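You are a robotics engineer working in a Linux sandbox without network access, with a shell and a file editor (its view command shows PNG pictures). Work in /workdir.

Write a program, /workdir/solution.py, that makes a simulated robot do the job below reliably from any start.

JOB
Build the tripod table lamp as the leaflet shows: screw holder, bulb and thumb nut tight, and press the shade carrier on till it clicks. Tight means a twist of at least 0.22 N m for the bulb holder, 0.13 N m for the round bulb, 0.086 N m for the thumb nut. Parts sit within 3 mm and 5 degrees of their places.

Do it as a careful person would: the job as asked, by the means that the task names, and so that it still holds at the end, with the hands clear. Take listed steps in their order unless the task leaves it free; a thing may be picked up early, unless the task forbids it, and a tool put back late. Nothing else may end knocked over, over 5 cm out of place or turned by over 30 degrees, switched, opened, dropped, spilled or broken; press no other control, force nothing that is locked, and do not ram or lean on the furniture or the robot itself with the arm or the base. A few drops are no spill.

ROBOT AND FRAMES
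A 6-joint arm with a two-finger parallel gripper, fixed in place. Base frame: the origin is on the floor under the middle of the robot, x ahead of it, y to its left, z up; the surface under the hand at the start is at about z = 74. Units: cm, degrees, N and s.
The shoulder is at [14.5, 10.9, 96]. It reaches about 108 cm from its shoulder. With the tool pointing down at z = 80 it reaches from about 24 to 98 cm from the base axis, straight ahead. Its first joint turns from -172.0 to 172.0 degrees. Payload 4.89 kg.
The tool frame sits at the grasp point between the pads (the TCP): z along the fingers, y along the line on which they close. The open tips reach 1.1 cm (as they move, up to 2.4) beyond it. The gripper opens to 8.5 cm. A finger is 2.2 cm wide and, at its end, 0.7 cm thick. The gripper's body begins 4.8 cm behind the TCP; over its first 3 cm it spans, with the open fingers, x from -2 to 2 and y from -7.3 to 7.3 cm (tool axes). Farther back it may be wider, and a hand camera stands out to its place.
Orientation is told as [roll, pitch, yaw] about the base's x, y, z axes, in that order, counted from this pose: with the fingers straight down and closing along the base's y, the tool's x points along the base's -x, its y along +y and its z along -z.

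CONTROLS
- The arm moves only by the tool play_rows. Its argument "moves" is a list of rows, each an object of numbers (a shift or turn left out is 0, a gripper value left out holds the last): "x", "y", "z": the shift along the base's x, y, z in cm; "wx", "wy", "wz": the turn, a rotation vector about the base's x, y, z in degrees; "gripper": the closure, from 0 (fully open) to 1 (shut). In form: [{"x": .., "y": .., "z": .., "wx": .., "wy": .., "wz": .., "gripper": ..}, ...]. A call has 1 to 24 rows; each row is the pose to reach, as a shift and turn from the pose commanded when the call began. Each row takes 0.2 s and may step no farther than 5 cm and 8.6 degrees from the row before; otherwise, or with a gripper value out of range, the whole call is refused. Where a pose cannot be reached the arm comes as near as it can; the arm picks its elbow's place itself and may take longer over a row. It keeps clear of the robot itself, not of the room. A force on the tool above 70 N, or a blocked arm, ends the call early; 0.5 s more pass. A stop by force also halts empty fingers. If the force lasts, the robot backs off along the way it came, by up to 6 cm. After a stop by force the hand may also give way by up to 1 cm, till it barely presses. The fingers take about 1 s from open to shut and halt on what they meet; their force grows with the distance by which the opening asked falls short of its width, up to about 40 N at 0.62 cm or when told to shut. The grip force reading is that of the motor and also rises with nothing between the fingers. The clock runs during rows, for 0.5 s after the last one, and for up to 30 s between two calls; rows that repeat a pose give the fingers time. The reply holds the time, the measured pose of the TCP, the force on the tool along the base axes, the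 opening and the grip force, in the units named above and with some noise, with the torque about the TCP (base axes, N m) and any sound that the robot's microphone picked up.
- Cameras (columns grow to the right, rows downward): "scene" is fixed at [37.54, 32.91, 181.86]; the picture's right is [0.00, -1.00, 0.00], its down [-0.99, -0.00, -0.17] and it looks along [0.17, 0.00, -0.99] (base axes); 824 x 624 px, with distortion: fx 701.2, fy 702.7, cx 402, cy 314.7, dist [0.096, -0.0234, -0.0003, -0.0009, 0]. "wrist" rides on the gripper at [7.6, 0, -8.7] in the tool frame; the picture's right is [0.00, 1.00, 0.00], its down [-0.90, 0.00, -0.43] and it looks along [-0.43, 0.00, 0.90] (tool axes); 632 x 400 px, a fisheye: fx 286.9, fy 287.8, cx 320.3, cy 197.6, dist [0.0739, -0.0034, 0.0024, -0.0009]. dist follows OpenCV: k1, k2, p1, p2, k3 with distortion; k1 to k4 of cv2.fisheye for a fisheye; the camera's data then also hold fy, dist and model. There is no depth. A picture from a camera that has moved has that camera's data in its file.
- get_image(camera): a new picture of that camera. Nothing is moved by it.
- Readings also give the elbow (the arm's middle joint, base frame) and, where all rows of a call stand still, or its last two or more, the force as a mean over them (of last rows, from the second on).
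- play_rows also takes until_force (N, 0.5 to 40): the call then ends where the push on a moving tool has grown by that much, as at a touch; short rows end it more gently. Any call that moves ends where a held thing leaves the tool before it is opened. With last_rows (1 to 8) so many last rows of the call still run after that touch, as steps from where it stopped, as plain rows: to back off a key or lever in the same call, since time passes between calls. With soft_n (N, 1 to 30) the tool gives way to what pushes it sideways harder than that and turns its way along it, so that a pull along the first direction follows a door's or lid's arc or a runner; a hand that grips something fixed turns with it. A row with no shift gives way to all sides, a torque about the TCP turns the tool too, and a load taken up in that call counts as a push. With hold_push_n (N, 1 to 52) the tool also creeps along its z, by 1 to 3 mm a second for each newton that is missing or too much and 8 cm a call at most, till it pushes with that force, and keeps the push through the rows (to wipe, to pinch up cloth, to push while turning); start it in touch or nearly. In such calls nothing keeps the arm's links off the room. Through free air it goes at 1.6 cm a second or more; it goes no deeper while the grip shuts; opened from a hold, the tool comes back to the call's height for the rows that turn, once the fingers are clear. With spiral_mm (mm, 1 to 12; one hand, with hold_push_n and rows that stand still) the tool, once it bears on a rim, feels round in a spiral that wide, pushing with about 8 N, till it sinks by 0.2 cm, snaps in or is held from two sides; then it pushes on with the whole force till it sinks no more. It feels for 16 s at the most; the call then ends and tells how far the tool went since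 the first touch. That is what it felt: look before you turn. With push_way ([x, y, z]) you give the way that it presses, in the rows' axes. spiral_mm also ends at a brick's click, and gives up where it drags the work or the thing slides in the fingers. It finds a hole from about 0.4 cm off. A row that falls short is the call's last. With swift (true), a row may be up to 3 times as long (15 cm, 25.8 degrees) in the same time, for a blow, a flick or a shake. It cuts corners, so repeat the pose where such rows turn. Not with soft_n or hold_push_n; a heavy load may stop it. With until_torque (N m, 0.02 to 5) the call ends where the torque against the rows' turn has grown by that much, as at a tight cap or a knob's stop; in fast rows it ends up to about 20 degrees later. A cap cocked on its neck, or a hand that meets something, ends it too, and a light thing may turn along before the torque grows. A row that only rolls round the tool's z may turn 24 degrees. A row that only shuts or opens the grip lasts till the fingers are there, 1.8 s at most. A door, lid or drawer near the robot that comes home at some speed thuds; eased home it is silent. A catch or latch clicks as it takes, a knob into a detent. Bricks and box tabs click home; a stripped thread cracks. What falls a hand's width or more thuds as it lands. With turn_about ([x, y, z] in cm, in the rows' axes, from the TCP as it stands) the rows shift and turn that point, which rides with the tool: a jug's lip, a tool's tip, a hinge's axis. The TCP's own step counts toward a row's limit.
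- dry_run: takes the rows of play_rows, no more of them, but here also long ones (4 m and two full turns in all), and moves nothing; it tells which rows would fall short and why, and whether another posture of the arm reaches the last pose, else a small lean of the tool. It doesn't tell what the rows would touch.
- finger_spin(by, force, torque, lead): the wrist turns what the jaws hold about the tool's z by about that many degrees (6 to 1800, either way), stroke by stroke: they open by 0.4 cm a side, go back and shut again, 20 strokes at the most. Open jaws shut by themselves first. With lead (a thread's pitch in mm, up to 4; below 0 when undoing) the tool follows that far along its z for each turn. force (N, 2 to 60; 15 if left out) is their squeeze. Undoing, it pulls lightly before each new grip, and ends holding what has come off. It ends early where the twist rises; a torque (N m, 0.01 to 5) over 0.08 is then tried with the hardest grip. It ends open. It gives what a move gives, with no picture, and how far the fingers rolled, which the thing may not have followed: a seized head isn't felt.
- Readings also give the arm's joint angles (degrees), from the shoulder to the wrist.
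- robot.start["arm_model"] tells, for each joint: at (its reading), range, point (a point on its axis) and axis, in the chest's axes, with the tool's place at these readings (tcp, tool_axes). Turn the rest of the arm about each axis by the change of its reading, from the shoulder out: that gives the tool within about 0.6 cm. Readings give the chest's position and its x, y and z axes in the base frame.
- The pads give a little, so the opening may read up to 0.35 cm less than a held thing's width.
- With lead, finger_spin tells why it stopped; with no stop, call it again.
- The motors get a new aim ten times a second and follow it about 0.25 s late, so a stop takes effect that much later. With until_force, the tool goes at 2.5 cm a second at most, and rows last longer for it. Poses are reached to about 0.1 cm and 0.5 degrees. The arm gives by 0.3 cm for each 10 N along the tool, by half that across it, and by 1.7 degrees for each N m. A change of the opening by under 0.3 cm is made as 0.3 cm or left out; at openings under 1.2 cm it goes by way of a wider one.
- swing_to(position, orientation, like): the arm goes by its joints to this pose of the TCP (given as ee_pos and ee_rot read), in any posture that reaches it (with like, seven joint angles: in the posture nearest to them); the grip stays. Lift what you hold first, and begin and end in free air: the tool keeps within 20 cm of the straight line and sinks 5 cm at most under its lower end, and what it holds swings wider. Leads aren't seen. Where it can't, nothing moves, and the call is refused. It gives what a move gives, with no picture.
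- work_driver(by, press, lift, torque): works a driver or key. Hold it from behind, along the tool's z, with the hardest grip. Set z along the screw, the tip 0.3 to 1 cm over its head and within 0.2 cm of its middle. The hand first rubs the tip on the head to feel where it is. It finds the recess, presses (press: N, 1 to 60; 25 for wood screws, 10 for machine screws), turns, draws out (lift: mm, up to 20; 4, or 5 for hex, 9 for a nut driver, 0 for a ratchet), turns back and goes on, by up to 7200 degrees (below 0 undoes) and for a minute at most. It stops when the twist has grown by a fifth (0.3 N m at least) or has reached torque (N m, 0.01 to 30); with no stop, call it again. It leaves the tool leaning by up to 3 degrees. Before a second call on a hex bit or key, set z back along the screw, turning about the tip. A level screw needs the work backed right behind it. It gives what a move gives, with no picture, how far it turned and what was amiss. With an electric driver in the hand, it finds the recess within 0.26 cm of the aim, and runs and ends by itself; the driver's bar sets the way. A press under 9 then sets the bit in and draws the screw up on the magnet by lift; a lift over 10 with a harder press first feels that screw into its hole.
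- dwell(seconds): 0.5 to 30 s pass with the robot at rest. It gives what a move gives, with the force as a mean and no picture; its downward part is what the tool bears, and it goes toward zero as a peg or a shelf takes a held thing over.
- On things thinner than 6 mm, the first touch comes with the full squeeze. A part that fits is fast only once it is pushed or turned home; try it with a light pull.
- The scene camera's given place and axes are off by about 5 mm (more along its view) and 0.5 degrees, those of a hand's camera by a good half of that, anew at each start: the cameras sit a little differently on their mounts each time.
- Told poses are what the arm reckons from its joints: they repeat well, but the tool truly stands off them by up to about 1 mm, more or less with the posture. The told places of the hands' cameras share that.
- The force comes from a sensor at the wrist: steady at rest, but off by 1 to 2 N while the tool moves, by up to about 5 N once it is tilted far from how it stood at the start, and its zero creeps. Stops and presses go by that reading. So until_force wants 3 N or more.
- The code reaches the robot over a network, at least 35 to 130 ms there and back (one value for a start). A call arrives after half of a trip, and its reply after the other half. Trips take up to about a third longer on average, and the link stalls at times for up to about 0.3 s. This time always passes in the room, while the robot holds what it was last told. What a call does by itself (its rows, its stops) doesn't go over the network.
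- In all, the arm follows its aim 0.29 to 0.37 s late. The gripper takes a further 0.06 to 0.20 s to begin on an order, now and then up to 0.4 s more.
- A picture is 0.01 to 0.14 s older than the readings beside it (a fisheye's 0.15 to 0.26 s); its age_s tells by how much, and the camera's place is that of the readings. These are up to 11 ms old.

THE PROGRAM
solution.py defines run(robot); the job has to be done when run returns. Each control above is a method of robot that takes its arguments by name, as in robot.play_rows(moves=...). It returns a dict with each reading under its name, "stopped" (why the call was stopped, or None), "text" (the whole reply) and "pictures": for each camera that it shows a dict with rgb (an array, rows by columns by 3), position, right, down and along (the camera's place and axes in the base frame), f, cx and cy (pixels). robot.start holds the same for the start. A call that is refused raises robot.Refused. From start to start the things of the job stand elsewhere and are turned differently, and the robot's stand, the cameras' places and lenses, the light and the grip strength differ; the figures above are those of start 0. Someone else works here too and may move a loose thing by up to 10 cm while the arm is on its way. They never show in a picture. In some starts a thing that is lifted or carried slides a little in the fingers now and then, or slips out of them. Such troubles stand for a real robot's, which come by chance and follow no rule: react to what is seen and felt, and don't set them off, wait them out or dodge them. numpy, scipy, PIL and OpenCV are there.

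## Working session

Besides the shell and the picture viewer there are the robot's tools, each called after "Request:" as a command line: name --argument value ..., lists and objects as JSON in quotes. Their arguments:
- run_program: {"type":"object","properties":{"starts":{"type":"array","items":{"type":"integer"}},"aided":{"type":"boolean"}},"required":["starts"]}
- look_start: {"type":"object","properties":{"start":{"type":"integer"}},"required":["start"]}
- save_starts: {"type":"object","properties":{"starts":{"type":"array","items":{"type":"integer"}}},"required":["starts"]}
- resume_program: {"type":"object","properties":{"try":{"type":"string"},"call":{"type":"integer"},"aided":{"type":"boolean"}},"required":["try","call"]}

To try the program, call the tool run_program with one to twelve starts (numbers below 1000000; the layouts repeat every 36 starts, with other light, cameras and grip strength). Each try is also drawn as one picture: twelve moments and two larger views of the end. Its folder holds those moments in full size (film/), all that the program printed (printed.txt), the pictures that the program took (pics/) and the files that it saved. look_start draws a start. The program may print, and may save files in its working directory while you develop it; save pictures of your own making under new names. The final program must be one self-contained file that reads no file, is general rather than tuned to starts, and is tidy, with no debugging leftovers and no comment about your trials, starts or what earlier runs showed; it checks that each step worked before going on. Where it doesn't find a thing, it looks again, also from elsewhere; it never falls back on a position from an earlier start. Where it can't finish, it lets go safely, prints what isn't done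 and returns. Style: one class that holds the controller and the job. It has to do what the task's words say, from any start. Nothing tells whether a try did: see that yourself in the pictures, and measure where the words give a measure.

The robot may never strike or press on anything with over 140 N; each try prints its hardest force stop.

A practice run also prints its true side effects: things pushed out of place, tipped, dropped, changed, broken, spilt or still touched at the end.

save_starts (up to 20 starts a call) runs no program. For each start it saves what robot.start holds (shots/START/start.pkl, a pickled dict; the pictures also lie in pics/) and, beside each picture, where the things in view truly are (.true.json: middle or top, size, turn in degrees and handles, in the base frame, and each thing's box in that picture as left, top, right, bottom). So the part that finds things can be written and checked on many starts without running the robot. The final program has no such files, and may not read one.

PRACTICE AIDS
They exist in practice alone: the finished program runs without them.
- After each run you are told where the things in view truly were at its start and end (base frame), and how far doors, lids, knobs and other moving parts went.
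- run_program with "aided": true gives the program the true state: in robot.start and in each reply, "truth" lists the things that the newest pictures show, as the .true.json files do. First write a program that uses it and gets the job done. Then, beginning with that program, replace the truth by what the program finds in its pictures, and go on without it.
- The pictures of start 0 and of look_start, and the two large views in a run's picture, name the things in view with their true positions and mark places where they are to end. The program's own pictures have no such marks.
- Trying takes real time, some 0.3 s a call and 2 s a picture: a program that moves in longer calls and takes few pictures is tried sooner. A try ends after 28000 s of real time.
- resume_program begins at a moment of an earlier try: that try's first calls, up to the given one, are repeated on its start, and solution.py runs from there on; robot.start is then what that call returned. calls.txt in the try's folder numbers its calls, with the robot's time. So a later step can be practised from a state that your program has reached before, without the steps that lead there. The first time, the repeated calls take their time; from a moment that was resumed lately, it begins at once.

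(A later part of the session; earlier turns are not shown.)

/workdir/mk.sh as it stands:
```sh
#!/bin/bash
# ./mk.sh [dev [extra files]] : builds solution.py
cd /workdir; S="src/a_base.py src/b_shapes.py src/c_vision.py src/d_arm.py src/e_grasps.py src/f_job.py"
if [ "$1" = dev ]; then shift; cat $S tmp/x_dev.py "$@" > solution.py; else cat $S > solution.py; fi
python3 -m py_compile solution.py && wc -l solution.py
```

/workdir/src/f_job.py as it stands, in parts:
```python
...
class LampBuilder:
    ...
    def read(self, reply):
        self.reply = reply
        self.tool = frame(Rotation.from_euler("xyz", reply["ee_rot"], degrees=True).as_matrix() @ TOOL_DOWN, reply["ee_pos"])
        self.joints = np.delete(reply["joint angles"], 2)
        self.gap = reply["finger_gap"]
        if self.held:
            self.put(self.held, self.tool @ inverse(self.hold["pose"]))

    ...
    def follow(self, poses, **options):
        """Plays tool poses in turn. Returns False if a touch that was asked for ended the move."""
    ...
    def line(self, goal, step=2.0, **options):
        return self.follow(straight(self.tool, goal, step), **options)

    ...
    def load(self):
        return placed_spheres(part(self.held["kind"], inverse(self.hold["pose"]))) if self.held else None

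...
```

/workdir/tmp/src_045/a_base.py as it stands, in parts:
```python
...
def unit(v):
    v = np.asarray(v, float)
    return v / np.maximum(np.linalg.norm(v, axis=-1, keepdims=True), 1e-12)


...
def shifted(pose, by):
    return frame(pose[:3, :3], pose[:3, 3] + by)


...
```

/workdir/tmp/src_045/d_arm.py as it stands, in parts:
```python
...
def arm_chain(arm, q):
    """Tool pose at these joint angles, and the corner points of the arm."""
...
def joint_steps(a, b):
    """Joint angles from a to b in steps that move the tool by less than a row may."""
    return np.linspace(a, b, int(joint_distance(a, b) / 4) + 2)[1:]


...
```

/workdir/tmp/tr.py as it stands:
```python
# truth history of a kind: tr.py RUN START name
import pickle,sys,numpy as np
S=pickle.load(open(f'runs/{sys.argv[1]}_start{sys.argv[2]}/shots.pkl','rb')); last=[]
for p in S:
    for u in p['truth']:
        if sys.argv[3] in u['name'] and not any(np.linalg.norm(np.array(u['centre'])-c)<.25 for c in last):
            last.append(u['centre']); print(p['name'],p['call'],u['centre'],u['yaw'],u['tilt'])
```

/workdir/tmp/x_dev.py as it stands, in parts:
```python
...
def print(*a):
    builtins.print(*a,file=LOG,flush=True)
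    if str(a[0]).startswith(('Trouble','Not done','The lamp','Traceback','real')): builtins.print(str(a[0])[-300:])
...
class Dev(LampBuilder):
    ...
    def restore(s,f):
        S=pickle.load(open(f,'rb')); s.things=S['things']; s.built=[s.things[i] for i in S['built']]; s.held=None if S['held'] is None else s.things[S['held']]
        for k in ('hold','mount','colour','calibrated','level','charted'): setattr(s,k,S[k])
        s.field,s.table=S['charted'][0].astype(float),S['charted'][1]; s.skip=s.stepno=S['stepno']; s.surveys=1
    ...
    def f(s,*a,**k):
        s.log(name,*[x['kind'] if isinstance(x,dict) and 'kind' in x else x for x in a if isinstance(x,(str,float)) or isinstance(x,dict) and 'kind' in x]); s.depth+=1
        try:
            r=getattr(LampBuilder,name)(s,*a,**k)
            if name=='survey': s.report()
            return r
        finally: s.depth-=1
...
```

View /workdir/runs/047_start21/film/07_1026s.png

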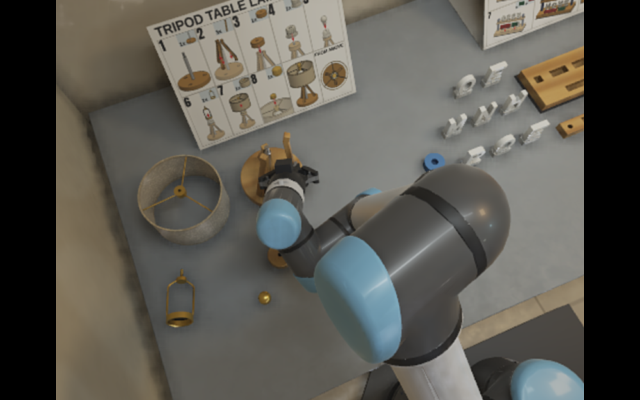

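```bash
cd /workdir && for k in hub "round bulb" nut holder foot; do echo $k; python3 tmp/tr.py 047 21 "$k" | head -5; done; python3 - <<'E'
import pickle
S=pickle.load(open('/workdir/runs/047_start21/shots.pkl','rb'))
for i in (75,76,77,78,79,80,81,82):
    print(i,S[i]['call'],[(u['name'],u['centre'],u['yaw']) for u in S[i]['truth'] if u['name'] in('lamp hub','round bulb','thumb nut')])
E
sed -n 215,330p runs/047_start21/log.txt | grep -v "hardest press of base, trunk or arm so far': '8[12] N', 'stops so far': [0-9]} gap\|force on the tool" | cut -c1-170 | head -50
```

```text
hub
0 3 [49.4, 27.6, 75.0] -104.0 0
103 694 [67.7, 22.4, 93.0] -117.0 0
104 708 [67.7, 22.3, 88.0] -117.0 0
round bulb
0 3 [48.5, 14.8, 75.5] -139.0 73
96 617 [57.3, -14.0, 81.0] 92.0 2
97 626 [57.2, -14.0, 79.8] 92.0 3
98 638 [55.9, -14.4, 77.8] 92.0 0
109 788 [67.6, 23.6, 98.0] 172.0 1
nut
0 3 [42.0, 34.2, 75.2] 176.0 0
120 945 [67.7, 23.1, 104.8] 163.0 1
121 954 [67.5, 23.0, 103.1] 164.0 1
122 1104 [67.9, 22.3, 101.7] 51.0 0
holder
0 3 [48.6, 2.7, 75.8] 74.0 0
106 722 [67.8, 23.3, 94.2] 101.0 0
107 731 [67.8, 23.1, 92.5] 101.0 0
108 777 [67.8, 22.3, 90.8] 71.0 0
foot
0 3 [65.3, 22.0, 82.1] 0.0 0
74 425 [67.8, 22.3, 82.1] 98.0 0
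75 429 [('lamp hub', [49.4, 27.6, 75.0], -104.0), ('round bulb', [48.5, 14.8, 75.5], -139.0), ('thumb nut', [42.0, 34.2, 75.2], 176.0)]
76 439 [('lamp hub', [49.4, 27.6, 75.0], -104.0), ('round bulb', [48.5, 14.8, 75.5], -139.0), ('thumb nut', [42.0, 34.2, 75.2], 176.0)]
77 509 [('lamp hub', [49.4, 27.6, 75.0], -104.0), ('round bulb', [48.5, 14.7, 75.5], -144.0), ('thumb nut', [42.0, 34.2, 75.2], 176.0)]
78 517 [('lamp hub', [49.4, 27.6, 75.0], -104.0), ('round bulb', [48.5, 14.7, 75.5], -144.0), ('thumb nut', [42.0, 34.2, 75.2], 176.0)]
79 522 [('lamp hub', [49.4, 27.6, 75.0], -104.0), ('round bulb', [48.5, 14.7, 75.5], -144.0), ('thumb nut', [42.0, 34.2, 75.2], 176.0)]
80 525 [('lamp hub', [49.4, 27.6, 75.0], -104.0), ('round bulb', [48.5, 14.7, 75.5], -144.0), ('thumb nut', [42.0, 34.2, 75.2], 176.0)]
81 528 [('lamp hub', [49.4, 27.6, 75.0], -104.0), ('round bulb', [48.5, 14.7, 75.5], -144.0), ('thumb nut', [42.0, 34.2, 75.2], 176.0)]
82 531 [('lamp hub', [49.4, 27.6, 75.0], -104.0), ('round bulb', [48.5, 14.7, 75.5], -144.0), ('thumb nut', [42.0, 34.2, 75.2], 176.0)]
    [492 1033s] sink 0.57 of 1.20 True z 76.54 calls 2 F [0.2, -0.4, 1.6]
    [495 1039s] sink 0.70 of 0.90 True z 76.60 calls 2 F [-0.1, 1.0, 0.7]
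    [498 1045s] sink 0.86 of 1.32 True z 76.48 calls 2 F [-1.0, 0.4, 0.3]
    [501 1049s] sink 0.02 of 0.80 True z 76.52 calls 2 F [-1.1, 1.2, 0.7]
    [502 1052s] stand_up corner [ 0.22 -0.05  1.16] pivot 1.4 F [-1.47  0.63  1.3 ]
    [504 1059s] sink 0.28 of 1.60 True z 75.80 calls 2 F [-2.5, -4.2, -0.8]
    [506 1063s] set_down
      [509 1069s] hold leg 77 0.91 -> 0.99 (69) in tool [-0.03 -0.03  0.08  0.05  1.91 -0.06] err [ 0.02  0.06 -0.1 ] tilt 88.2/90
      [513 1079s] sink 1.84 of 2.35 True z 74.83 calls 3 F [0.5, 0.0, 1.5]
      [517 1085s] refit leg ['78'] OK 0.90 moved [-0.02  0.01  0.   -0.    0.    0.02] err [0.05 0.13 0.03] tilt 90.0/90
Trouble: the leg doesn't go on.
[518 1087s] survey
  [551 1155s] refit foot ['85', '86', '81', '80', '82'] OK 0.64 moved [ 0.03 -0.04 -0.01  0.    0.    0.88] err [0.01 0.11 0.01] tilt 0.0/0 yaw -0.3
  [551 1155s] refit shade ['86', '87', '88', '85', '80'] OK 0.78 moved [ 0.01 -0.    0.    0.    0.    0.13] err [ 0.02  0.2  -0.01] tilt 0.0/0 yaw 0.4
  [551 1155s] refit hub ['80', '81', '86', '87', '88'] OK 0.87 moved [-0.01 -0.02  0.    0.    0.    0.  ] err [-0.01  0.09  0.  ] tilt 0.0/0
  [551 1155s] refit holder ['82', '81', '84', '85', '80'] OK 0.76 moved [0.02 0.01 0.   0.   0.   0.  ] err [ 0.01  0.06 -0.02] tilt 0.0/0
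  [551 1155s] refit stand ['82', '83', '84', '81', '86'] OK 0.90 moved [-0.   -0.01  0.    0.    0.    0.  ] 
  [551 1155s] refit bulb ['81', '82', '80', '84', '87'] OK 0.86 moved [-0.28 -0.02 -0.03  0.29 -0.03 -4.98] err [-0.05  0.18 -0.04] tilt 71.6/73
  [551 1155s] refit carrier ['88', '87', '80', '79', '81'] OK 0.68 moved [ 0.01  0.01 -0.01 -1.76  0.78  0.55] err [-0.05  0.15  0.02] tilt 101.3/101
  [551 1155s] refit nut ['80', '86', '81', '87', '88'] OK 0.88 moved [-0.01 -0.02  0.    0.    0.    0.  ] err [-0.06  0.07  0.  ] tilt 0.0/0
  [551 1155s] search
     foot [67.81 22.41 82.11] err [0.01 0.11 0.01] tilt 0.0/0 yaw -0.3
     shade [68.32 42.6  79.29] err [ 0.02  0.2  -0.01] tilt 0.0/0 yaw 0.4
     leg [65.72 25.12 81.61] err [-0.08  0.12  0.01] tilt 0.0/180
     hub [49.39 27.69 75.  ] err [-0.01  0.09  0.  ] tilt 0.0/0
     holder [48.61  2.76 75.79] err [ 0.01  0.06 -0.02] tilt 0.0/0
     stand [ 56.01 -14.42  75.  ] err [0.01 0.08 0.  ] tilt 0.0/0
     bulb [48.45 14.88 75.46] err [-0.05  0.18 -0.04] tilt 71.6/73
     carrier [49.55 50.35 75.82] err [-0.05  0.15  0.02] tilt 101.3/101
     nut [41.94 34.27 75.2 ] err [-0.06  0.07  0.  ] tilt 0.0/0
     leg [71.2  22.87 81.61] err [0.   0.17 0.01] tilt 180.0/0
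     leg [62.1  -1.17 74.73] err [-0.    0.13  0.03] tilt 90.0/90
     mount [-0.26  0.07 -0.95 -0.17  0.17 -0.23]
[560 1179s] fit_leg
  [560 1179s] insert leg
    [560 1179s] pick leg [62. -1. 75.] cost 0.30 q [-11.  39.  93. 104. 100. -18.]
    [564 1189s] refit leg ['92'] OK 0.95 moved [ 0.05  0.01  0.   -0.    0.    0.12] err [0.04 0.14 0.03] tilt 90.0/90
    [571 1201s] held gap 1.2 F [0.7, 0.1, -0.5]
    [574 1206s] refit foot ['93'] OK 0.86 moved [-0.02  0.06 -0.    0.    0.   -0.81] err [-0.01  0.17  0.01] tilt 0.0/0 yaw -1.1
    [574 1206s] hold leg 93 0.48 -> 0.88 (67) in tool [ 0.04  0.1   0.07  0.1   0.52 -0.1 ] err [ 0.07  0.09 -0.06] tilt 159.0/21
```

```bash
cd /workdir && cat > tmp/x6.py <<'E'
def MAIN(d):
    d.restore('/workdir/runs/045_start2/ck_549.pkl')
    print(d.arm)
    a=d.arm
    def Q(beta,c,h,q5=90,q1=3):
        q2=np.degrees(np.arccos((74+h-a['base'][2]-a['fore']*np.cos(np.radians(beta)))/a['upper']))
        return np.array([q1,q2,beta-q2,beta-c,q5,0.])
    for beta,c in ((166,-50),(150,-50),(150,-85),(135,-60),(120,-85)):
        q=Q(beta,c,14); tool=arm_chain(a,q)[0]
        print('cfg',beta,c,q,arm_chain(a,q)[1],tool[:3,3])
        try:
            d.follow([arm_chain(a,p)[0] for p in joint_steps(d.joints,Q(beta,c,30))])
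            d.follow([arm_chain(a,p)[0] for p in joint_steps(d.joints,Q(beta,c,9))])
            for h in np.arange(8.7,3,-0.3):
                goal=arm_chain(a,Q(beta,c,h))[0]
                d.follow([goal]); f=arm_chain(a,d.joints)[1][1]
                print('  h %.1f first %.2f lag %.2f'%(h,f[2]-74,d.tool[2,3]-goal[2,3]),d.reply['text'][-100:] if 'lean' in d.reply['text'] else '')
                if d.tool[2,3]-goal[2,3]>0.15: break
        except RuntimeError as e: print('   ',e,arm_chain(a,d.joints)[1][1][2]-74)
        d.line(shifted(d.tool,12*Z))
E
./mk.sh dev tmp/x6.py
```

```text
2216 solution.py
```

Request:
resume_program --try "045_start2" --call 549 --aided true

```text
start 2: the program ran to its end; ended at 1103 s after 0 calls; force stops 0; side effects: none; picture: runs/048_start2/film.png
truly, at the start (base frame, cm): lamp foot middle [61.4, 37.3, 82.1], turned 172.0 degrees; lamp leg middle [71.0, 19.5, 74.7], turned -88.0 degrees; lamp leg middle [69.5, 9.4, 74.7], turned -89.0 degrees; lamp leg middle [74.5, 1.5, 74.7], turned -87.0 degrees; lamp hub middle [74.7, 34.8, 75.0], turned -98.0 degrees; drum shade middle [62.8, 59.1, 79.3], turned 168.0 degrees; bulb holder middle [58.7, 18.1, 75.8], turned -105.0 degrees; round bulb middle [46.9, 1.9, 75.5], turned -154.0 degrees; shade carrier middle [46.2, 21.2, 75.8], turned -171.0 degrees; thumb nut middle [43.2, 48.2, 75.2], turned 19.0 degrees; block letter middle [62.0, -15.5, 77.4], turned -90.0 degrees; block letter middle [53.0, -15.5, 77.4], turned -90.0 degrees; block letter middle [53.0, -23.5, 77.4], turned -90.0 degrees; block letter middle [62.0, -23.5, 77.4], turned -90.0 degrees; block letter middle [62.0, -7.5, 77.4], turned -90.0 degrees; block letter middle [53.0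, -7.5, 77.4], turned -90.0 degrees
truly, at the end (base frame, cm): lamp foot middle [61.4, 37.4, 82.1], turned 106.0 degrees; lamp leg middle [59.0, 39.7, 81.6], turned -44.0 degrees; lamp leg middle [60.6, 34.1, 81.6], turned -103.0 degrees; lamp hub middle [61.5, 37.4, 88.0], turned -106.0 degrees; drum shade middle [61.4, 37.3, 95.3], turned 101.0 degrees; bulb holder middle [61.4, 37.4, 90.8], turned -126.0 degrees; round bulb middle [61.4, 37.4, 94.4], turned 115.0 degrees; shade carrier middle [61.4, 37.4, 95.4], turned 101.0 degrees; thumb nut middle [43.2, 48.2, 75.2], turned 19.0 degrees; lamp leaflet middle [91.2, 27.6, 87.3], turned -90.0 degrees
solution.py:2202: RuntimeWarning: invalid value encountered in arccos
  q2=np.degrees(np.arccos((74+h-a['base'][2]-a['fore']*np.cos(np.radians(beta)))/a['upper']))
)
                                         ~~~~~~~~~~~^^^^^^^^^^^^^^^^^^^^^^^
  File "solution.py", line 941, in joint_steps
    return np.linspace(a, b, int(joint_distance(a, b) / 4) + 2)[1:]
                             ~~~^^^^^^^^^^^^^^^^^^^^^^^^^^
ValueError: cannot convert float NaN to integer

real 0 s cpu 0 s mem 103 MB
```

```bash
cd /workdir && cut -c1-260 runs/048_start2/log.txt | grep -v "hardest press.*} gap" | head -120
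```

```text
{'base': array([ 6.02, -0.01, 96.01]), 'upper': np.float64(42.504933262555255), 'fore': np.float64(39.199344305181796), 'link': np.float64(10.009604763962892), 'hand': np.float64(24.208617999999994), 'offset': np.float64(13.398184827673676), 'limits': array([[
       [ -95.,  112.],
       [   2.,  164.],
       [ -66.,  273.],
       [-170.,  170.],
       [-175.,  175.]])}
cfg 166 -50 [  3.    45.06 120.94 216.    90.     0.  ] (array([ 36.06,   1.56, 126.03]), array([45.54,  2.06, 88.  ]), array([44.83, 15.44, 88.  ]), array([51.26, 15.78, 95.67])) [69.78 16.75 80.11]
Traceback (most recent call last):
  File "solution.py", line 2193, in run
    try: MAIN(d)
         ~~~~^^^
  File "solution.py", line 2208, in MAIN
    d.follow([arm_chain(a,p)[0] for p in joint_steps(d.joints,Q(beta,c,30))])
                                         ~~~~~~~~~~~^^^^^^^^^^^^^^^^^^^^^^^
  File "solution.py", line 941, in joint_steps
    return np.linspace(a, b, int(joint_distance(a, b) / 4) + 2)[1:]
                             ~~~^^^^^^^^^^^^^^^^^^^^^^^^^^
ValueError: cannot convert float NaN to integer

real 0 s cpu 0 s mem 103 MB
```

```bash
cd /workdir && python3 - <<'E'
s=open('tmp/x6.py').read()
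s=s.replace("return np.array([q1,q2,beta-q2,beta-c,q5,0.])","return np.array([q1,q2,beta-q2,beta-c,90 if c<-70 else 25,100.])")
s=s.replace("((166,-50),(150,-50),(150,-85),(135,-60),(120,-85))","((166,-90),(166,-50),(150,-90),(135,-90),(120,-90))").replace("Q(beta,c,30)","Q(beta,c,22)")
open('tmp/x6.py','w').write(s)
E
./mk.sh dev tmp/x6.py
```

```text
2216 solution.py
```

Request:
resume_program --try "045_start2" --call 549 --aided true

```text
start 2: the program ran to its end; ended at 1170 s after 28 calls; force stops 1, the hardest at 80 N; side effects: none; picture: runs/049_start2/film.png
truly, at the start (base frame, cm): lamp foot middle [61.4, 37.3, 82.1], turned 172.0 degrees; lamp leg middle [71.0, 19.5, 74.7], turned -88.0 degrees; lamp leg middle [69.5, 9.4, 74.7], turned -89.0 degrees; lamp leg middle [74.5, 1.5, 74.7], turned -87.0 degrees; lamp hub middle [74.7, 34.8, 75.0], turned -98.0 degrees; drum shade middle [62.8, 59.1, 79.3], turned 168.0 degrees; bulb holder middle [58.7, 18.1, 75.8], turned -105.0 degrees; round bulb middle [46.9, 1.9, 75.5], turned -154.0 degrees; shade carrier middle [46.2, 21.2, 75.8], turned -171.0 degrees; thumb nut middle [43.2, 48.2, 75.2], turned 19.0 degrees; block letter middle [62.0, -15.5, 77.4], turned -90.0 degrees; block letter middle [53.0, -15.5, 77.4], turned -90.0 degrees; block letter middle [53.0, -23.5, 77.4], turned -90.0 degrees; block letter middle [62.0, -23.5, 77.4], turned -90.0 degrees; block letter middle [62.0, -7.5, 77.4], turned -90.0 degrees; block letter middle [53.0, -7.5, 77.4], turned -90.0 degrees
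truly, at the end (base frame, cm): drum shade middle [55.5, 64.2, 79.3], turned -58.0 degrees; round bulb middle [62.2, 37.4, 94.4], turned 83.0 degrees; shade carrier middle [62.2, 37.5, 95.4], turned 66.0 degrees; thumb nut middle [43.2, 48.2, 75.2], turned 19.0 degrees; lamp leaflet middle [95.4, 28.1, 87.3], turned -90.0 degrees
^^^^^^^^^^^^^^^^^^^^^^^^^^^^^^^^^^^^^^^^^^^
  File "solution.py", line 2149, in follow
    r=super().follow(poses,**o)
  File "solution.py", line 1198, in follow
    raise RuntimeError(f"a move ended short ({self.reply['stopped'] or 'out of reach'})")
RuntimeError: a move ended short (out of reach)

real 28 s cpu 1 s mem 104 MB
```

```bash
cd /workdir && cut -c1-260 runs/049_start2/log.txt | grep -v "hardest press.*} gap" | head -120
```

```text
{'base': array([ 6.02, -0.01, 96.01]), 'upper': np.float64(42.504933262555255), 'fore': np.float64(39.199344305181796), 'link': np.float64(10.009604763962892), 'hand': np.float64(24.208617999999994), 'offset': np.float64(13.398184827673676), 'limits': array([[
       [ -95.,  112.],
       [   2.,  164.],
       [ -66.,  273.],
       [-170.,  170.],
       [-175.,  175.]])}
cfg 166 -90 [  3.    45.06 120.94 256.    90.   100.  ] (array([ 36.06,   1.56, 126.03]), array([45.54,  2.06, 88.  ]), array([44.83, 15.44, 88.  ]), array([44.83, 15.44, 98.01])) [69.01 16.71 98.01]
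  h 8.7 first 8.55 lag -0.02 
  h 8.4 first 8.35 lag -0.04 
  h 8.1 first 8.19 lag 0.05 
  h 7.8 first 7.87 lag -0.08 
  h 7.5 first 7.73 lag 0.35 0.0, 0.0009], [0.0, 1.0, 0.0], [-0.0009, 0.0, 1.0]]
hardest press of base, trunk or arm so far: 34 N
cfg 166 -50 [  3.    45.06 120.94 216.    25.   100.  ] (array([ 36.06,   1.56, 126.03]), array([45.54,  2.06, 88.  ]), array([44.83, 15.44, 88.  ]), array([51.26, 15.78, 95.67])) [57.94 38.1  89.09]
      [13] play_rows {'stopped': 'stopped in row 19: the force on the tool passed its limit at 80 N (the readings are from after the stop); the commanded pose is now the measured one', 'hardest press of base, trunk or arm so far': '34 N', 'stops so far': '1, t
[13 1142s] short, left [ 1.69 -0.21 -2.52 -0.42  1.87 -1.02] q [  3.1  50.6 115.  216.6  24.1  99.1] F [-3.8, 1.0, -1.3] T [0.63, -0.23, 0.02] stopped in row 19: the force on the tool passed its limit at 80 N (the readings are from after the stop); the command
    a move ended short (stopped in row 19: the force on the tool passed its limit at 80 N (the readings are from after the stop); the commanded pose is now the measured one) 11.021353282087262
cfg 150 -90 [  3.    52.39  97.61 240.    90.   100.  ] (array([ 39.65,   1.75, 121.95]), array([59.22,  2.78, 88.  ]), array([58.52, 16.16, 88.  ]), array([58.52, 16.16, 98.01])) [82.69 17.42 98.01]
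  h 8.7 first 8.77 lag 0.08 
  h 8.4 first 8.34 lag -0.01 
  h 8.1 first 8.08 lag -0.03 
  h 7.8 first 7.79 lag -0.05 
  h 7.5 first 7.72 lag 0.03 
  h 7.2 first 7.06 lag 0.05 
  h 6.9 first 6.93 lag 0.01 
  h 6.6 first 6.73 lag 0.19 02, 0.0, 1.0]]
hardest press of base, trunk or arm so far: 34 N
stops so far: 1, the hardest at 80 N
cfg 135 -90 [  3.    62.38  72.62 225.    90.   100.  ] (array([ 43.63,   1.96, 115.72]), array([71.31,  3.41, 88.  ]), array([70.61, 16.79, 88.  ]), array([70.61, 16.79, 98.01])) [94.78 18.06 98.01]
[27 1168s] short, left [ 0.62 -0.08 -1.65 -0.31  0.08 -0.38] q [  3.   67.7  67.2 224.8  89.5 100.3] F [-13.2, 2.4, 29.0] T [0.17, 0.4, -0.19] None
    a move ended short (out of reach) 10.469056002572799
[28 1170s] short, left [-0.58  0.08  1.77  0.12 -0.29  0.05] q [  2.9  58.2  68.5 216.5  89.6 100.2] F [1.9, 1.6, -2.8] T [0.12, -0.36, -0.23] None
Traceback (most recent call last):
  File "solution.py", line 2193, in run
    try: MAIN(d)
         ~~~~^^^
  File "solution.py", line 2216, in MAIN
    d.line(shifted(d.tool,12*Z))
    ~~~~~~^^^^^^^^^^^^^^^^^^^^^^
  File "solution.py", line 1202, in line
    return self.follow(straight(self.tool, goal, step), **options)
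           ~~~~~~~~~~~^^^^^^^^^^^^^^^^^^^^^^^^^^^^^^^^^^^^^^^^^^^^
  File "solution.py", line 2149, in follow
    r=super().follow(poses,**o)
  File "solution.py", line 1198, in follow
    raise RuntimeError(f"a move ended short ({self.reply['stopped'] or 'out of reach'})")
RuntimeError: a move ended short (out of reach)

real 28 s cpu 1 s mem 104 MB
```

```bash
cd /workdir && ls runs/047_start25/ck*; tail -3 runs/047_start25/calls.txt; cat > tmp/x6.py <<'E'
def MAIN(d):
    a=d.arm
    def Q(beta,c,h,q5=90,q1=42):
        q2=np.degrees(np.arccos((74+h-a['base'][2]-a['fore']*np.cos(np.radians(beta)))/a['upper']))
        return np.array([q1,q2,beta-q2,beta-c,q5,100.])
    J=lambda q: d.follow([arm_chain(a,p)[0] for p in joint_steps(d.joints,q)])
    q=d.joints.copy(); q[0]=42; J(q)
    for beta,c,q5 in ((174,-90,90),(166,-90,90),(166,-65,90),(158,-90,90),(150,-90,90),(150,-65,60),(140,-90,30),(130,-90,25)):
        print('cfg',beta,c,Q(beta,c,8,q5),arm_chain(a,Q(beta,c,8,q5))[0][:3,3])
        try:
            J(Q(beta,c,18,q5)); J(Q(beta,c,9,q5))
            for h in np.arange(8.7,3,-0.25):
                goal=arm_chain(a,Q(beta,c,h,q5))[0]
                d.follow([goal]); f=arm_chain(a,d.joints)[1][1]
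                lag=d.tool[2,3]-goal[2,3]
                if lag>0.12: print('  h %.2f first %.2f lag %.2f'%(h,f[2]-74,lag),d.joints,d.reply['wrist_force'],{k:v for k,v in d.reply.items() if 'lean' in k})
                if lag>0.5: break
        except RuntimeError as e: print('   ',e,arm_chain(a,d.joints)[1][1][2]-74)
        d.line(shifted(d.tool,8*Z))
E
./mk.sh dev tmp/x6.py
```

```text
runs/047_start25/ck_0.pkl
runs/047_start25/ck_183.pkl
runs/047_start25/ck_225.pkl
runs/047_start25/ck_282.pkl
runs/047_start25/ck_569.pkl
runs/047_start25/ck_642.pkl
runs/047_start25/ck_68.pkl
runs/047_start25/ck_707.pkl
runs/047_start25/ck_780.pkl
runs/047_start25/ck_827.pkl
runs/047_start25/ck_860.pkl
1147 2442.8 s play_rows
1148 2444.9 s play_rows
1149 2447.8 s play_rows
2215 solution.py
```

```bash
cd /workdir && grep -n "" runs/047_start25/log.txt | grep -v "^[0-9]*:     [a-z]" | awk -F: '$1>95' | cut -c1-175 | grep -v "refit \(shade\|hub\|holder\|stand\|bulb\|carrier\)" | grep -A45 "choose_site" | head -120
```

```text
97:[282 602s] choose_site
98:  [282 602s] insert bulb
99:    [282 602s] pick bulb [35. 55. 74.] cost 0.00 q [ 39.  43.  86. 110.  70.  43.]
101:    [294 627s] held gap 3.67 F [-0.1, -1.1, -0.9]
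103:    [298 634s] hold bulb 52 0.47 -> 0.79 (79) in tool [-0.07  0.17 -0.07 -1.54  0.68  0.96] err [ 0.11 -0.05  0.08] tilt 2.1/4
104:    [304 645s] sink 1.78 of 3.12 True z 76.14 calls 3 F [2.1, 0.8, 1.1]
106:    [307 647s] tip rise -0.14 53 0.79 -> 0.86 (79) moved [-0.03  0.03 -0.03] err [0.07 0.01 0.08] tilt 0.7/2
107:    [313 660s] sink 1.94 of 2.79 True z 74.55 calls 3 F [1.5, 1.7, 2.1]
108:    [315 664s] sink 0.01 of 0.85 True z 74.55 calls 2 F [2.4, 1.6, 0.9]
110:  [319 669s] relay shade
111:    [319 669s] pick shade [ 22. 100.  74.] cost 0.85 q [ 72.  68.  38. 140.  85.  -8.]
113:    [329 687s] held gap 2.4 F [1.3, -1.1, -2.6]
114:    [329 687s] set_down
115:      [332 691s] hold shade 56 0.65 -> 0.77 (817) in tool [ 0.02 -0.1   0.01  0.04  0.06 -0.09] err [ 0.12 -0.07 -0.01] tilt 0.5/1 yaw 0.7
116:      [336 702s] sink 1.97 of 2.33 True z 73.96 calls 3 F [0.6, -1.0, -0.2]
118:  [340 706s] relay nut
119:    [340 706s] pick nut [34. 87. 74.] cost 0.30 q [ 64.  67.  43. 122.  91.   4.]
120:    [344 713s] refit nut ['58'] OK 0.86 moved [-0.11 -0.03  0.    0.    0.    0.  ] err [ 0.06 -0.    0.  ] tilt 0.0/0
121:    [351 724s] held gap 2.64 F [0.7, -0.1, -1.8]
122:    [351 724s] set_down
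123:      [354 727s] hold nut 59 0.81 -> 0.90 (49) in tool [ 0.05 -0.07 -0.09  0.    0.04 -0.02] err [ 0.09 -0.05  0.11] tilt 0.3/0
124:      [358 737s] sink 1.89 of 2.36 True z 74.07 calls 3 F [1.5, -0.4, 0.4]
125:      [362 741s] refit nut ['60'] OK 0.88 moved [0.06 0.09 0.   0.   0.   0.  ] err [ 0.16 -0.01  0.  ] tilt 0.0/0
126:  [362 741s] carry_foot 1.8
127:    [362 741s] pick foot [16. 64. 74.] cost 0.00 q [ 69.  27.  92. 119.  90.  -1.]
128:    [366 750s] refit foot ['61'] OK 0.46 moved [ 0.03  0.03  0.06  0.    0.   -0.  ] err [ 0.14  0.01 -0.02] tilt 0.0/0 yaw -0.3
129:    [373 760s] held gap 0.92 F [1.3, -0.5, -15.4]
130:    [378 774s] sink 1.58 of 2.85 True z 74.19 calls 4 F [1.1, -0.2, -12.2]
131:    [382 779s] find_turn foot True 0.46 [ 0.14  0.07  0.03  0.    0.   -5.87] err [ 0.12  0.05 -0.05] tilt 0.0/0 yaw -0.3
132:  [382 779s] carry_foot 1.8
133:    [382 779s] pick foot [10. 58. 74.] cost 0.00 q [ 72.  18. 104. 123.  90.   9.]
134:    [385 786s] refit foot ['63'] OK 0.46 moved [ 0.02 -0.02  0.02  0.    0.   -0.  ] err [ 0.14  0.03 -0.04] tilt 0.0/0 yaw -0.3
135:    [392 797s] held gap 0.92 F [0.6, -0.4, -14.4]
136:    [396 807s] sink 1.57 of 2.74 True z 74.11 calls 3 F [2.0, 0.2, -11.2]
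137:    [400 812s] find_turn foot True 0.48 [ 0.04 -0.14 -0.02  0.    0.   -7.09] err [ 0.19 -0.06 -0.07] tilt 0.0/0 yaw -2.3
138:  [400 812s] carry_foot 1.8
139:    [400 812s] pick foot [10. 58. 74.] cost 0.00 q [ 73.  19. 104. 123.  90.  -4.]
140:    [403 820s] refit foot ['65'] OK 0.51 moved [0.02 0.   0.05 0.   0.   0.  ] err [ 0.21 -0.06 -0.02] tilt 0.0/0 yaw -2.3
141:    [410 830s] held gap 0.96 F [0.1, -0.9, -14.3]
142:    [414 841s] sink 1.75 of 2.81 True z 73.99 calls 3 F [0.8, 1.3, -11.9]
143:    [418 846s] find_turn foot True 0.52 [ 0.13 -0.02  0.01  0.    0.    0.14] err [ 0.2  -0.04 -0.06] tilt 0.0/0 yaw -2.3
144:Trouble: the foot doesn't come to stand right.
145:[419 850s] survey
146:  [466 950s] refit foot ['79', '80', '67', '77', '71'] OK 0.47 moved [-0.04  0.    0.01  0.    0.    0.  ] err [ 0.17 -0.04 -0.05] tilt 0.0/0 yaw -2.3
153:  [466 950s] refit nut ['79', '78', '77', '67', '80'] OK 0.86 moved [0.09 0.04 0.   0.   0.   0.  ] err [0.25 0.03 0.  ] tilt 0.0/0
166:[466 950s] choose_site
167:  [466 950s] carry_foot 1.8
168:    [466 950s] pick foot [10. 58. 74.] cost 0.00 q [ 73.  19. 104. 122.  90.  -4.]
169:    [470 962s] refit foot ['81'] OK 0.49 moved [ 0.04  0.01 -0.01  0.    0.    0.  ] err [ 0.21 -0.02 -0.05] tilt 0.0/0 yaw -2.3
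170:    [477 972s] held gap 0.96 F [1.1, 0.0, -14.6]
171:    [481 983s] sink 1.70 of 2.75 True z 74.01 calls 3 F [2.3, 0.8, -11.9]
172:    [485 987s] find_turn foot True 0.51 [ 0.15 -0.07 -0.    0.    0.    0.79] err [ 0.18 -0.   -0.05] tilt 0.0/0 yaw -2.4
173:  [485 987s] carry_foot 1.8
174:    [485 987s] pick foot [10. 58. 74.] cost 0.00 q [ 73.  19. 104. 123.  90.  -5.]
175:    [488 995s] refit foot ['83'] OK 0.50 moved [-0.01  0.01  0.02  0.    0.    0.  ] err [ 0.18  0.01 -0.03] tilt 0.0/0 yaw -2.4
176:    [495 1005s] held gap 0.96 F [1.1, -0.9, -14.8]
177:    [499 1016s] sink 1.82 of 2.85 True z 73.98 calls 3 F [2.5, -0.3, -11.9]
178:    [503 1020s] find_turn foot True 0.51 [ 0.12 -0.03 -0.01  0.    0.    0.42] err [ 0.15  0.01 -0.05] tilt 0.0/0 yaw -1.8
179:  [503 1020s] carry_foot 1.8
180:    [503 1020s] pick foot [10. 58. 74.] cost 0.00 q [ 72.  19. 104. 123.  90.  -6.]
181:    [506 1028s] refit foot ['85'] OK 0.49 moved [ 0.01 -0.   -0.    0.    0.    0.  ] err [ 0.16  0.   -0.06] tilt 0.0/0 yaw -1.8
182:    [513 1038s] held gap 0.96 F [0.0, -0.9, -14.6]
183:    [517 1049s] sink 1.79 of 2.80 True z 73.96 calls 3 F [1.3, 1.2, -11.6]
184:    [521 1053s] find_turn foot True 0.51 [ 0.18 -0.14  0.03  0.    0.    0.58] err [ 0.12  0.02 -0.03] tilt 0.0/0 yaw -2.1
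185:Trouble: the foot doesn't come to stand right.
186:[522 1058s] survey
187:  [569 1156s] refit foot ['98', '99', '87', '100', '88'] OK 0.45 moved [ 0.01  0.02 -0.04  0.    0.    0.  ] err [ 0.13  0.04 -0.07] tilt 0.0/0 yaw -2.1
194:  [569 1156s] refit nut ['98', '97', '87', '100', '88'] OK 0.82 moved [-0.01 -0.02  0.    0.    0.    0.  ] err [0.24 0.01 0.  ] tilt 0.0/0
207:[569 1156s] choose_site
208:[569 1156s] fit hub
209:  [569 1156s] straighten leg
210:    [574 1171s] refit foot ['101'] OK 0.42 moved [-0.03  0.04 -0.08  0.    0.   -0.  ] err [ 0.1   0.07 -0.15] tilt 0.0/0 yaw -2.1
211:    [582 1183s] sink 0.00 of 1.20 True z 86.78 calls 2 F [0.3, -0.1, 0.1]
212:  [584 1187s] straighten leg
213:    [589 1198s] refit foot ['102'] OK 0.40 moved [ 0.02 -0.04  0.1   0.    0.    0.  ] err [ 0.12  0.03 -0.05] tilt 0.0/0 yaw -2.1
214:    [597 1210s] sink 0.02 of 1.20 True z 86.85 calls 2 F [0.8, -0.2, 0.0]
215:  [599 1214s] straighten leg
216:    [603 1220s] refit foot ['103'] OK 0.49 moved [-0.01  0.01 -0.    0.    0.   -0.  ] err [ 0.12  0.04 -0.05] tilt 0.0/0 yaw -2.1
217:    [611 1232s] sink 0.03 of 1.20 True z 86.87 calls 2 F [0.3, -0.3, 0.2]
218:  [613 1236s] insert hub
219:    [613 1236s] pick hub [45. 76. 74.] cost 0.00 q [ 54.  64.  47. 111.  90.  -6.]
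221:    [624 1254s] held gap 5.69 F [0.3, -0.2, -1.9]
222:    [628 1260s] refit foot ['105'] OK 0.48 moved [ 0.01 -0.01 -0.    0.    0.    0.  ] err [ 0.13  0.03 -0.05] tilt 0.0/0 yaw -2.1
223:    [628 1260s] hold hub 105 0.52 -> 0.70 (119) in tool [ 0.04 -0.09 -0.06  0.   -0.07 -0.01] err [0.11 0.04 0.03] tilt 0.3/0
224:    [638 1284s] sink 4.85 of 5.66 True z 87.06 calls 4 F [0.9, -0.6, -0.1]
226:[642 1289s] fit holder
227:  [642 1289s] insert holder
228:    [642 1289s] pick holder [36. 33. 74.] cost 0.00 q [ 31.  20. 132. 151.  90.  -9.]
230:    [652 1305s] held gap 4.49 F [1.1, -0.2, -1.9]
231:    [656 1311s] refit foot ['108'] OK 0.47 moved [ 0.03  0.    0.08  0.    0.   -0.  ] err [0.16 0.04 0.02] tilt 0.0/0 yaw -2.1
232:    [656 1311s] hold holder 108 0.66 -> 0.96 (115) in tool [ 0.16 -0.12 -0.07  0.03 -0.08 -0.01] err [ 0.08 -0.04  0.08] tilt 0.3/0
233:    [662 1324s] sink 2.18 of 3.46 True z 90.30 calls 3 F [1.1, 0.6, 0.2]
234:    [665 1326s] refit foot ['109'] OK 0.43 moved [ 0.01 -0.01  0.05  0.    0.    0.  ] err [0.16 0.03 0.08] tilt 0.0/0 yaw -2.1
235:    [665 1326s] tip rise -0.02 109 0.86 -> 0.96 (113) moved [-0.02  0.04  0.02] err [ 0.11 -0.04  0.09] tilt 0.4/0
236:    [670 1336s] sink 1.30 of 2.05 True z 89.52 calls 2 F [-0.6, 0.3, -0.5]
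237:  [674 1340s] centre [ 0.19 -0.17  0.13  0.67 -0.23  0.  ]
238:  [674 1340s] screw holder
239:      [675] finger_spin {'fingers rolled': 880.0, 'strokes': 6} gap 6.67
240:      [676] finger_spin {'stopped': 'the twist at the wrist rose to the torque asked for', 'fingers rolled': 201.0, 'strokes': 4} gap 6.67
241:    [676 1437s] tighten holder
242:      [685 1449s] twist 0.048 q6 -61 F [0.2, -0.4, -1.2]
243:      [693 1458s] twist 0.285 q6 -51 F [-0.2, -2.9, 10.0]
244:      [698 1463s] twist 0.338 q6 -48 F [-0.2, -2.8, 9.5]
245:      [705 1471s] twist 0.420 q6 -41 F [-0.8, 0.1, 7.8]
246:[707 1475s] fit bulb
247:  [707 1475s] insert bulb
248:    [707 1475s] pick bulb [50. 43. 74.] cost 0.00 q [ 32.  32. 103. 135.  90. -37.]
250:    [718 1492s] held gap 3.67 F [0.4, -1.4, -1.9]
251:    [722 1499s] refit foot ['111'] OK 0.56 moved [-0.03 -0.02 -0.09  0.    0.   -0.  ] err [ 0.13  0.   -0.02] tilt 0.0/0 yaw -1.1
252:    [722 1499s] hold bulb 111 0.62 -> 0.83 (83) in tool [ 0.04  0.07 -0.19 -1.54 -0.61 -0.01] err [0.07 0.08 0.02] tilt 1.7/2
253:    [728 1511s] sink 1.97 of 3.26 True z 92.62 calls 3 F [0.7, -0.1, -0.4]
254:    [731 1514s] refit foot ['112'] OK 0.54 moved [-0.01 -0.   -0.03  0.    0.    0.  ] err [ 0.13  0.   -0.05] tilt 0.0/0 yaw -1.1
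255:    [731 1514s] tip rise -0.12 112 0.78 -> 0.82 (84) moved [ 0.02  0.01 -0.05] err [0.15 0.11 0.02] tilt 0.2/1
256:    [734 1521s] sink 1.14 of 1.96 True z 91.92 calls 2 F [1.0, 0.6, 0.6]
```

Request:
resume_program --try "047_start25" --call 1149 --aided true

```text
start 25: the program ran to its end; ended at 2593 s after 89 calls; force stops 0; side effects: sign home m tipped; sign open p tipped; sign open p was pushed out of place; sign home m was pushed out of place; picture: runs/050_start25/film.png
truly, at the start (base frame, cm): lamp foot middle [16.8, 63.4, 82.1], turned -5.0 degrees; lamp leg middle [45.7, 64.8, 74.7], turned -48.0 degrees; lamp leg middle [54.9, 63.0, 74.7], turned -44.0 degrees; lamp leg middle [63.4, 53.6, 74.7], turned -61.0 degrees; lamp hub middle [44.9, 76.2, 75.0], turned -177.0 degrees; drum shade middle [21.9, 99.6, 79.3], turned -48.0 degrees; bulb holder middle [36.0, 33.5, 75.8], turned 5.0 degrees; round bulb middle [38.0, 55.1, 75.5], turned 128.0 degrees; shade carrier middle [36.9, 71.8, 75.8], turned -136.0 degrees; thumb nut middle [34.2, 87.4, 75.2], turned -50.0 degrees
truly, at the end (base frame, cm): lamp foot middle [10.0, 57.9, 82.1], turned -70.0 degrees; lamp leg middle [6.8, 56.8, 81.6], turned 21.0 degrees; lamp leg middle [10.6, 61.2, 81.6], turned 80.0 degrees; lamp leg middle [12.5, 55.7, 81.6], turned 140.0 degrees; lamp hub middle [10.1, 57.9, 88.0], turned -164.0 degrees; drum shade middle [10.0, 57.9, 95.3], turned 169.0 degrees; bulb holder middle [10.0, 57.9, 90.8], turned -7.0 degrees; round bulb middle [10.0, 57.9, 94.4], turned 168.0 degrees; shade carrier middle [9.9, 57.9, 95.4], turned 49.0 degrees; thumb nut middle [9.9, 57.9, 101.8], turned 52.0 degrees; lamp leaflet middle [56.1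, 87.9, 87.3], turned -45.0 degrees; bulb stand middle [50.6, 44.0, 75.0], turned -45.0 degrees
real 34 s cpu 1 s mem 87 MB
```

```bash
cd /workdir && cut -c1-260 runs/050_start25/log.txt | grep -v "hardest press.*} gap" | head -120
```

```text
cfg 174 -90 [ 42.    53.99 120.01 264.    90.   100.  ] [43.61 51.89 91.99]
[14 2480s] short, left [-0.03  0.13 -0.31  0.02  0.28  0.33] q [ 42.   55.9 118.  264.1  90.4  99.8] F [0.7, 2.8, -1.5] T [0.2, -0.13, -0.16] stopped in row 2: the arm was blocked (forearm on something outside); the commanded pose is now the measured one
    a move ended short (stopped in row 2: the arm was blocked (forearm on something outside); the commanded pose is now the measured one) 6.849536559616055
cfg 166 -90 [ 42.    55.56 110.44 256.    90.   100.  ] [48.11 55.94 91.99]
  h 6.70 first 6.82 lag 0.36 [ 42.   57.5 108.4 256.3  90.2 100.2] [0.5, 1.8, -0.7] {'the forearm leant on something, up to 50 N': ''}
[27 2498s] short, left [ 0.13  0.2  -1.7  -0.26  0.29  0.27] q [ 42.   55.9 109.1 255.3  90.3 100. ] F [0.7, 1.8, -0.9] T [0.16, -0.04, -0.04] stopped in row 2: the arm was blocked (forearm on something outside); the commanded pose is now the measured one
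    a move ended short (stopped in row 2: the arm was blocked (forearm on something outside); the commanded pose is now the measured one) 7.963280886572107
cfg 166 -65 [ 42.    55.56 110.44 231.    90.   100.  ] [49.57 57.25 80.83]
  h 6.70 first 6.82 lag 0.49 [ 41.9  57.5 108.4 231.6  89.7 100.1] [1.9, 1.4, -0.6] {'the forearm leant on something, up to 54 N': ''}
[40 2518s] short, left [ 0.12  0.05 -1.81 -0.5   0.41 -0.06] q [ 42.   55.9 109.  230.6  89.9 100.1] F [0.6, 1.3, -0.9] T [0.05, -0.02, -0.02] stopped in row 2: the arm was blocked (forearm on something outside); the commanded pose is now the measured one
    a move ended short (stopped in row 2: the arm was blocked (forearm on something outside); the commanded pose is now the measured one) 7.9810459760837205
cfg 158 -90 [ 42.    58.28  99.72 248.    90.   100.  ] [52.8  60.16 91.99]
  h 6.70 first 6.80 lag 0.17 [ 42.   60.2  97.7 247.9  90.   99.8] [1.5, 1.0, -1.0] {'the forearm leant on something, up to 8 N': ''}
[53 2537s] short, left [ 0.11  0.06 -0.75 -0.75  0.38 -0.06] q [ 42.   60.4  97.3 248.4  89.9 100.3] F [2.0, 2.5, -1.2] T [0.19, -0.1, 0.03] stopped in row 2: the arm was blocked (forearm on something outside); the commanded pose is now the measured one
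    a move ended short (stopped in row 2: the arm was blocked (forearm on something outside); the commanded pose is now the measured one) 6.724702809223459
cfg 150 -90 [ 42.    62.01  87.99 240.    90.   100.  ] [57.47 64.37 91.99]
  h 8.20 first 8.20 lag 0.15 [ 42.1  61.7  88.3 240.1  89.9 100. ] [1.4, 1.0, -0.7] {'the forearm leant on something, up to 11 N': ''}
  h 7.95 first 8.14 lag 0.52 [ 42.   62.   87.6 240.2  89.8  99.9] [0.6, 1.6, -0.9] {'the forearm leant on something, up to 47 N': ''}
cfg 150 -65 [ 42.    62.01  87.99 215.    60.   100.  ] [48.64 72.71 82.2 ]
[68 2562s] short, left [-0.05 -0.21 -0.68 -0.5   0.6  -0.01] q [ 42.1  62.2  87.3 215.2  60.1 100. ] F [0.3, 0.1, -1.4] T [0.19, 0.02, 0.11] stopped in row 2: the arm was blocked (forearm on something outside); the commanded pose is now the measured one
    a move ended short (stopped in row 2: the arm was blocked (forearm on something outside); the commanded pose is now the measured one) 8.04593705744611
cfg 140 -90 [ 42.    67.84  72.16 230.    30.   100.  ] [39.98 76.82 91.99]
  h 8.20 first 8.41 lag 0.61 [ 41.8  67.7  71.6 230.4  29.5 100.6] [-0.9, -0.1, -1.9] {'the forearm leant on something, up to 39 N': ''}
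cfg 130 -90 [ 42.    74.72  55.28 220.    25.   100.  ] [42.74 80.62 91.99]
  h 6.20 first 6.43 lag 0.56 [ 42.   77.2  52.4 220.5  25.1 100.5] [-0.6, 0.9, -1.3] {'the forearm leant on something, up to 44 N': ''}
real 34 s cpu 1 s mem 87 MB
```

```bash
cd /workdir && cat > tmp/x6.py <<'E'
def MAIN(d):
    a=d.arm
    def Q(beta,c,h,q5=90,q1=52):
        h=h+a['link']*np.sin(np.radians(c))
        q2=np.degrees(np.arccos((74+h-a['base'][2]-a['fore']*np.cos(np.radians(beta)))/a['upper']))
        return np.array([q1,q2,beta-q2,beta-c,q5,0.])
    J=lambda q: d.follow([arm_chain(a,p)[0] for p in joint_steps(d.joints,q)])
    def down(goals,f):
        try:
            for q in goals:
                goal=arm_chain(a,q)[0]; d.follow([goal]); lag=d.tool[2,3]-goal[2,3]; L={k:v for k,v in d.reply.items() if 'lean' in k}
                if L or lag>.3: print('  aim %.2f is %.2f lag %.2f'%(f(q),f(d.joints),lag),d.joints,d.reply['wrist_force'],L); break
        except RuntimeError as e: print('   ',e,f(d.joints))
        d.line(shifted(d.tool,8*Z))
    q=d.joints.copy(); q[0]=48; J(q)
    J(np.array([48,15,85,50,90,0.]))
    for beta,c,q5 in ((140,105,90),(140,125,90),(140,150,90),(140,130,50)):
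        print('cfg',beta,c,q5,Q(beta,c,8,q5),arm_chain(a,Q(beta,c,8,q5))[0][:3,3])
        J(Q(beta,c,18,q5)); J(Q(beta,c,10,q5))
        down([Q(beta,c,h,q5) for h in np.arange(9.7,3,-0.25)],lambda q:arm_chain(a,q)[1][3][2]-74)
    J(np.array([52,30,70,-60,90,0.])); J(np.array([86,30,70,-60,90,0.])); J(np.array([86,55,45,-60,90,0.]))
    def f(q):
        e,fi=arm_chain(a,q)[1][:2]; return np.linalg.norm(np.cross(unit(fi-e),np.array([9.9,57.9,103.])-e))
    print('forearm',f(d.joints))
    down([np.array([86,q2,100-q2,-60,90,0.]) for q2 in np.arange(55.4,75,0.4)],f)
E
./mk.sh dev tmp/x6.py
```

```text
2221 solution.py
```

Request:
resume_program --try "047_start25" --call 1149 --aided true

```text
start 25: the program ran to its end; ended at 2594 s after 96 calls; force stops 0; side effects: tl shade is still touched; tl foot is still touched; tl leg2 does not stay where it was left; tl harp does not stay where it was left; tl leg1 does not stay where it was left; tl leg0 does not stay where it was left; picture: runs/051_start25/film.png
truly, at the start (base frame, cm): lamp foot middle [16.8, 63.4, 82.1], turned -5.0 degrees; lamp leg middle [45.7, 64.8, 74.7], turned -48.0 degrees; lamp leg middle [54.9, 63.0, 74.7], turned -44.0 degrees; lamp leg middle [63.4, 53.6, 74.7], turned -61.0 degrees; lamp hub middle [44.9, 76.2, 75.0], turned -177.0 degrees; drum shade middle [21.9, 99.6, 79.3], turned -48.0 degrees; bulb holder middle [36.0, 33.5, 75.8], turned 5.0 degrees; round bulb middle [38.0, 55.1, 75.5], turned 128.0 degrees; shade carrier middle [36.9, 71.8, 75.8], turned -136.0 degrees; thumb nut middle [34.2, 87.4, 75.2], turned -50.0 degrees
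truly, at the end (base frame, cm): lamp foot middle [-8.4, 54.4, 120.6], turned 53.0 degrees; lamp leg middle [-5.6, 52.3, 120.8], turned 143.0 degrees; lamp leg middle [-11.3, 53.0, 119.5], turned -157.0 degrees; lamp leg middle [-7.8, 57.7, 120.1], turned -97.0 degrees; lamp hub middle [-9.7, 54.6, 126.4], turned -40.0 degrees; drum shade middle [-12.1, 54.7, 135.4], turned -42.0 degrees; bulb holder middle [-10.2, 54.6, 129.1], turned 140.0 degrees; round bulb middle [-11.0, 54.7, 132.7], turned -45.0 degrees; shade carrier middle [-12.3, 54.6, 135.4], turned -158.0 degrees; thumb nut middle [-14.5, 54.5, 141.4], turned -153.0 degrees
^^^^^^^^^^^^^^^^^^^^^^^^^^^^^^^^^^^^^^^^^^^
  File "solution.py", line 2149, in follow
    r=super().follow(poses,**o)
  File "solution.py", line 1198, in follow
    raise RuntimeError(f"a move ended short ({self.reply['stopped'] or 'out of reach'})")
RuntimeError: a move ended short (out of reach)

real 62 s cpu 1 s mem 88 MB
```

```bash
cd /workdir && cut -c1-260 runs/051_start25/log.txt | grep -v "hardest press.*} gap" | head -120
```

```text
cfg 140 105 90 [52.   52.82 87.18 35.   90.    0.  ] [15.81 34.32 88.26]
  aim 4.45 is 4.57 lag 0.16 [52.  58.5 81.4 34.8 89.9 -0.1] [-4.9, 3.2, -1.1] {'the wrist leant on something, up to 26 N': ''}
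cfg 140 125 90 [52.   55.26 84.74 15.   90.    0.  ] [16.72 35.48 95.88]
  aim 5.45 is 5.47 lag 0.11 [52.1 59.4 80.5 14.8 89.9  0. ] [-6.0, 3.6, -1.1] {'the wrist leant on something, up to 13 N': ''}
cfg 140 150 90 [ 52.    60.35  79.65 -10.    90.     0.  ] [ 20.91  40.85 102.96]
  aim 5.95 is 6.10 lag 0.17 [ 52.   63.3  76.6 -10.   90.1   0.2] [-5.6, 4.0, -1.6] {'the wrist leant on something, up to 20 N': ''}
cfg 140 130 50 [52.   56.13 83.87 10.   50.    0.  ] [ 7.72 49.23 93.92]
[89 2574s] short, left [-0.26 -0.23 -0.44  0.95 -0.58  0.35] q [51.8 60.6 79.1  8.6 49.8  0. ] F [0.0, -0.9, -9.6] T [-0.25, 0.99, 0.07] stopped in row 2: the arm was blocked (hand on something outside); the commanded pose is now the measured one
    a move ended short (stopped in row 2: the arm was blocked (hand on something outside); the commanded pose is now the measured one) 5.4353156153113105
forearm 13.017216622140017
  aim 12.87 is 12.95 lag 0.01 [ 86.   55.5  44.2 -60.1  90.    0.1] [-9.3, -0.1, -16.6] {'the wrist leant on something, up to 6 N': ''}
[96 2594s] short, left [-0.06  0.06  3.2   0.    0.    0.  ] q [ 86.   54.2  39.7 -66.   90.    0.1] F [-8.8, -0.2, -17.7] T [-0.06, 0.79, 0.63] None
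Traceback (most recent call last):
  File "solution.py", line 2193, in run
    try: MAIN(d)
         ~~~~^^^
  File "solution.py", line 2221, in MAIN
    down([np.array([86,q2,100-q2,-60,90,0.]) for q2 in np.arange(55.4,75,0.4)],f)
    ~~~~^^^^^^^^^^^^^^^^^^^^^^^^^^^^^^^^^^^^^^^^^^^^^^^^^^^^^^^^^^^^^^^^^^^^^^^^^
  File "solution.py", line 2210, in down
    d.line(shifted(d.tool,8*Z))
    ~~~~~~^^^^^^^^^^^^^^^^^^^^^
  File "solution.py", line 1202, in line
    return self.follow(straight(self.tool, goal, step), **options)
           ~~~~~~~~~~~^^^^^^^^^^^^^^^^^^^^^^^^^^^^^^^^^^^^^^^^^^^^
  File "solution.py", line 2149, in follow
    r=super().follow(poses,**o)
  File "solution.py", line 1198, in follow
    raise RuntimeError(f"a move ended short ({self.reply['stopped'] or 'out of reach'})")
RuntimeError: a move ended short (out of reach)

real 62 s cpu 1 s mem 88 MB
```

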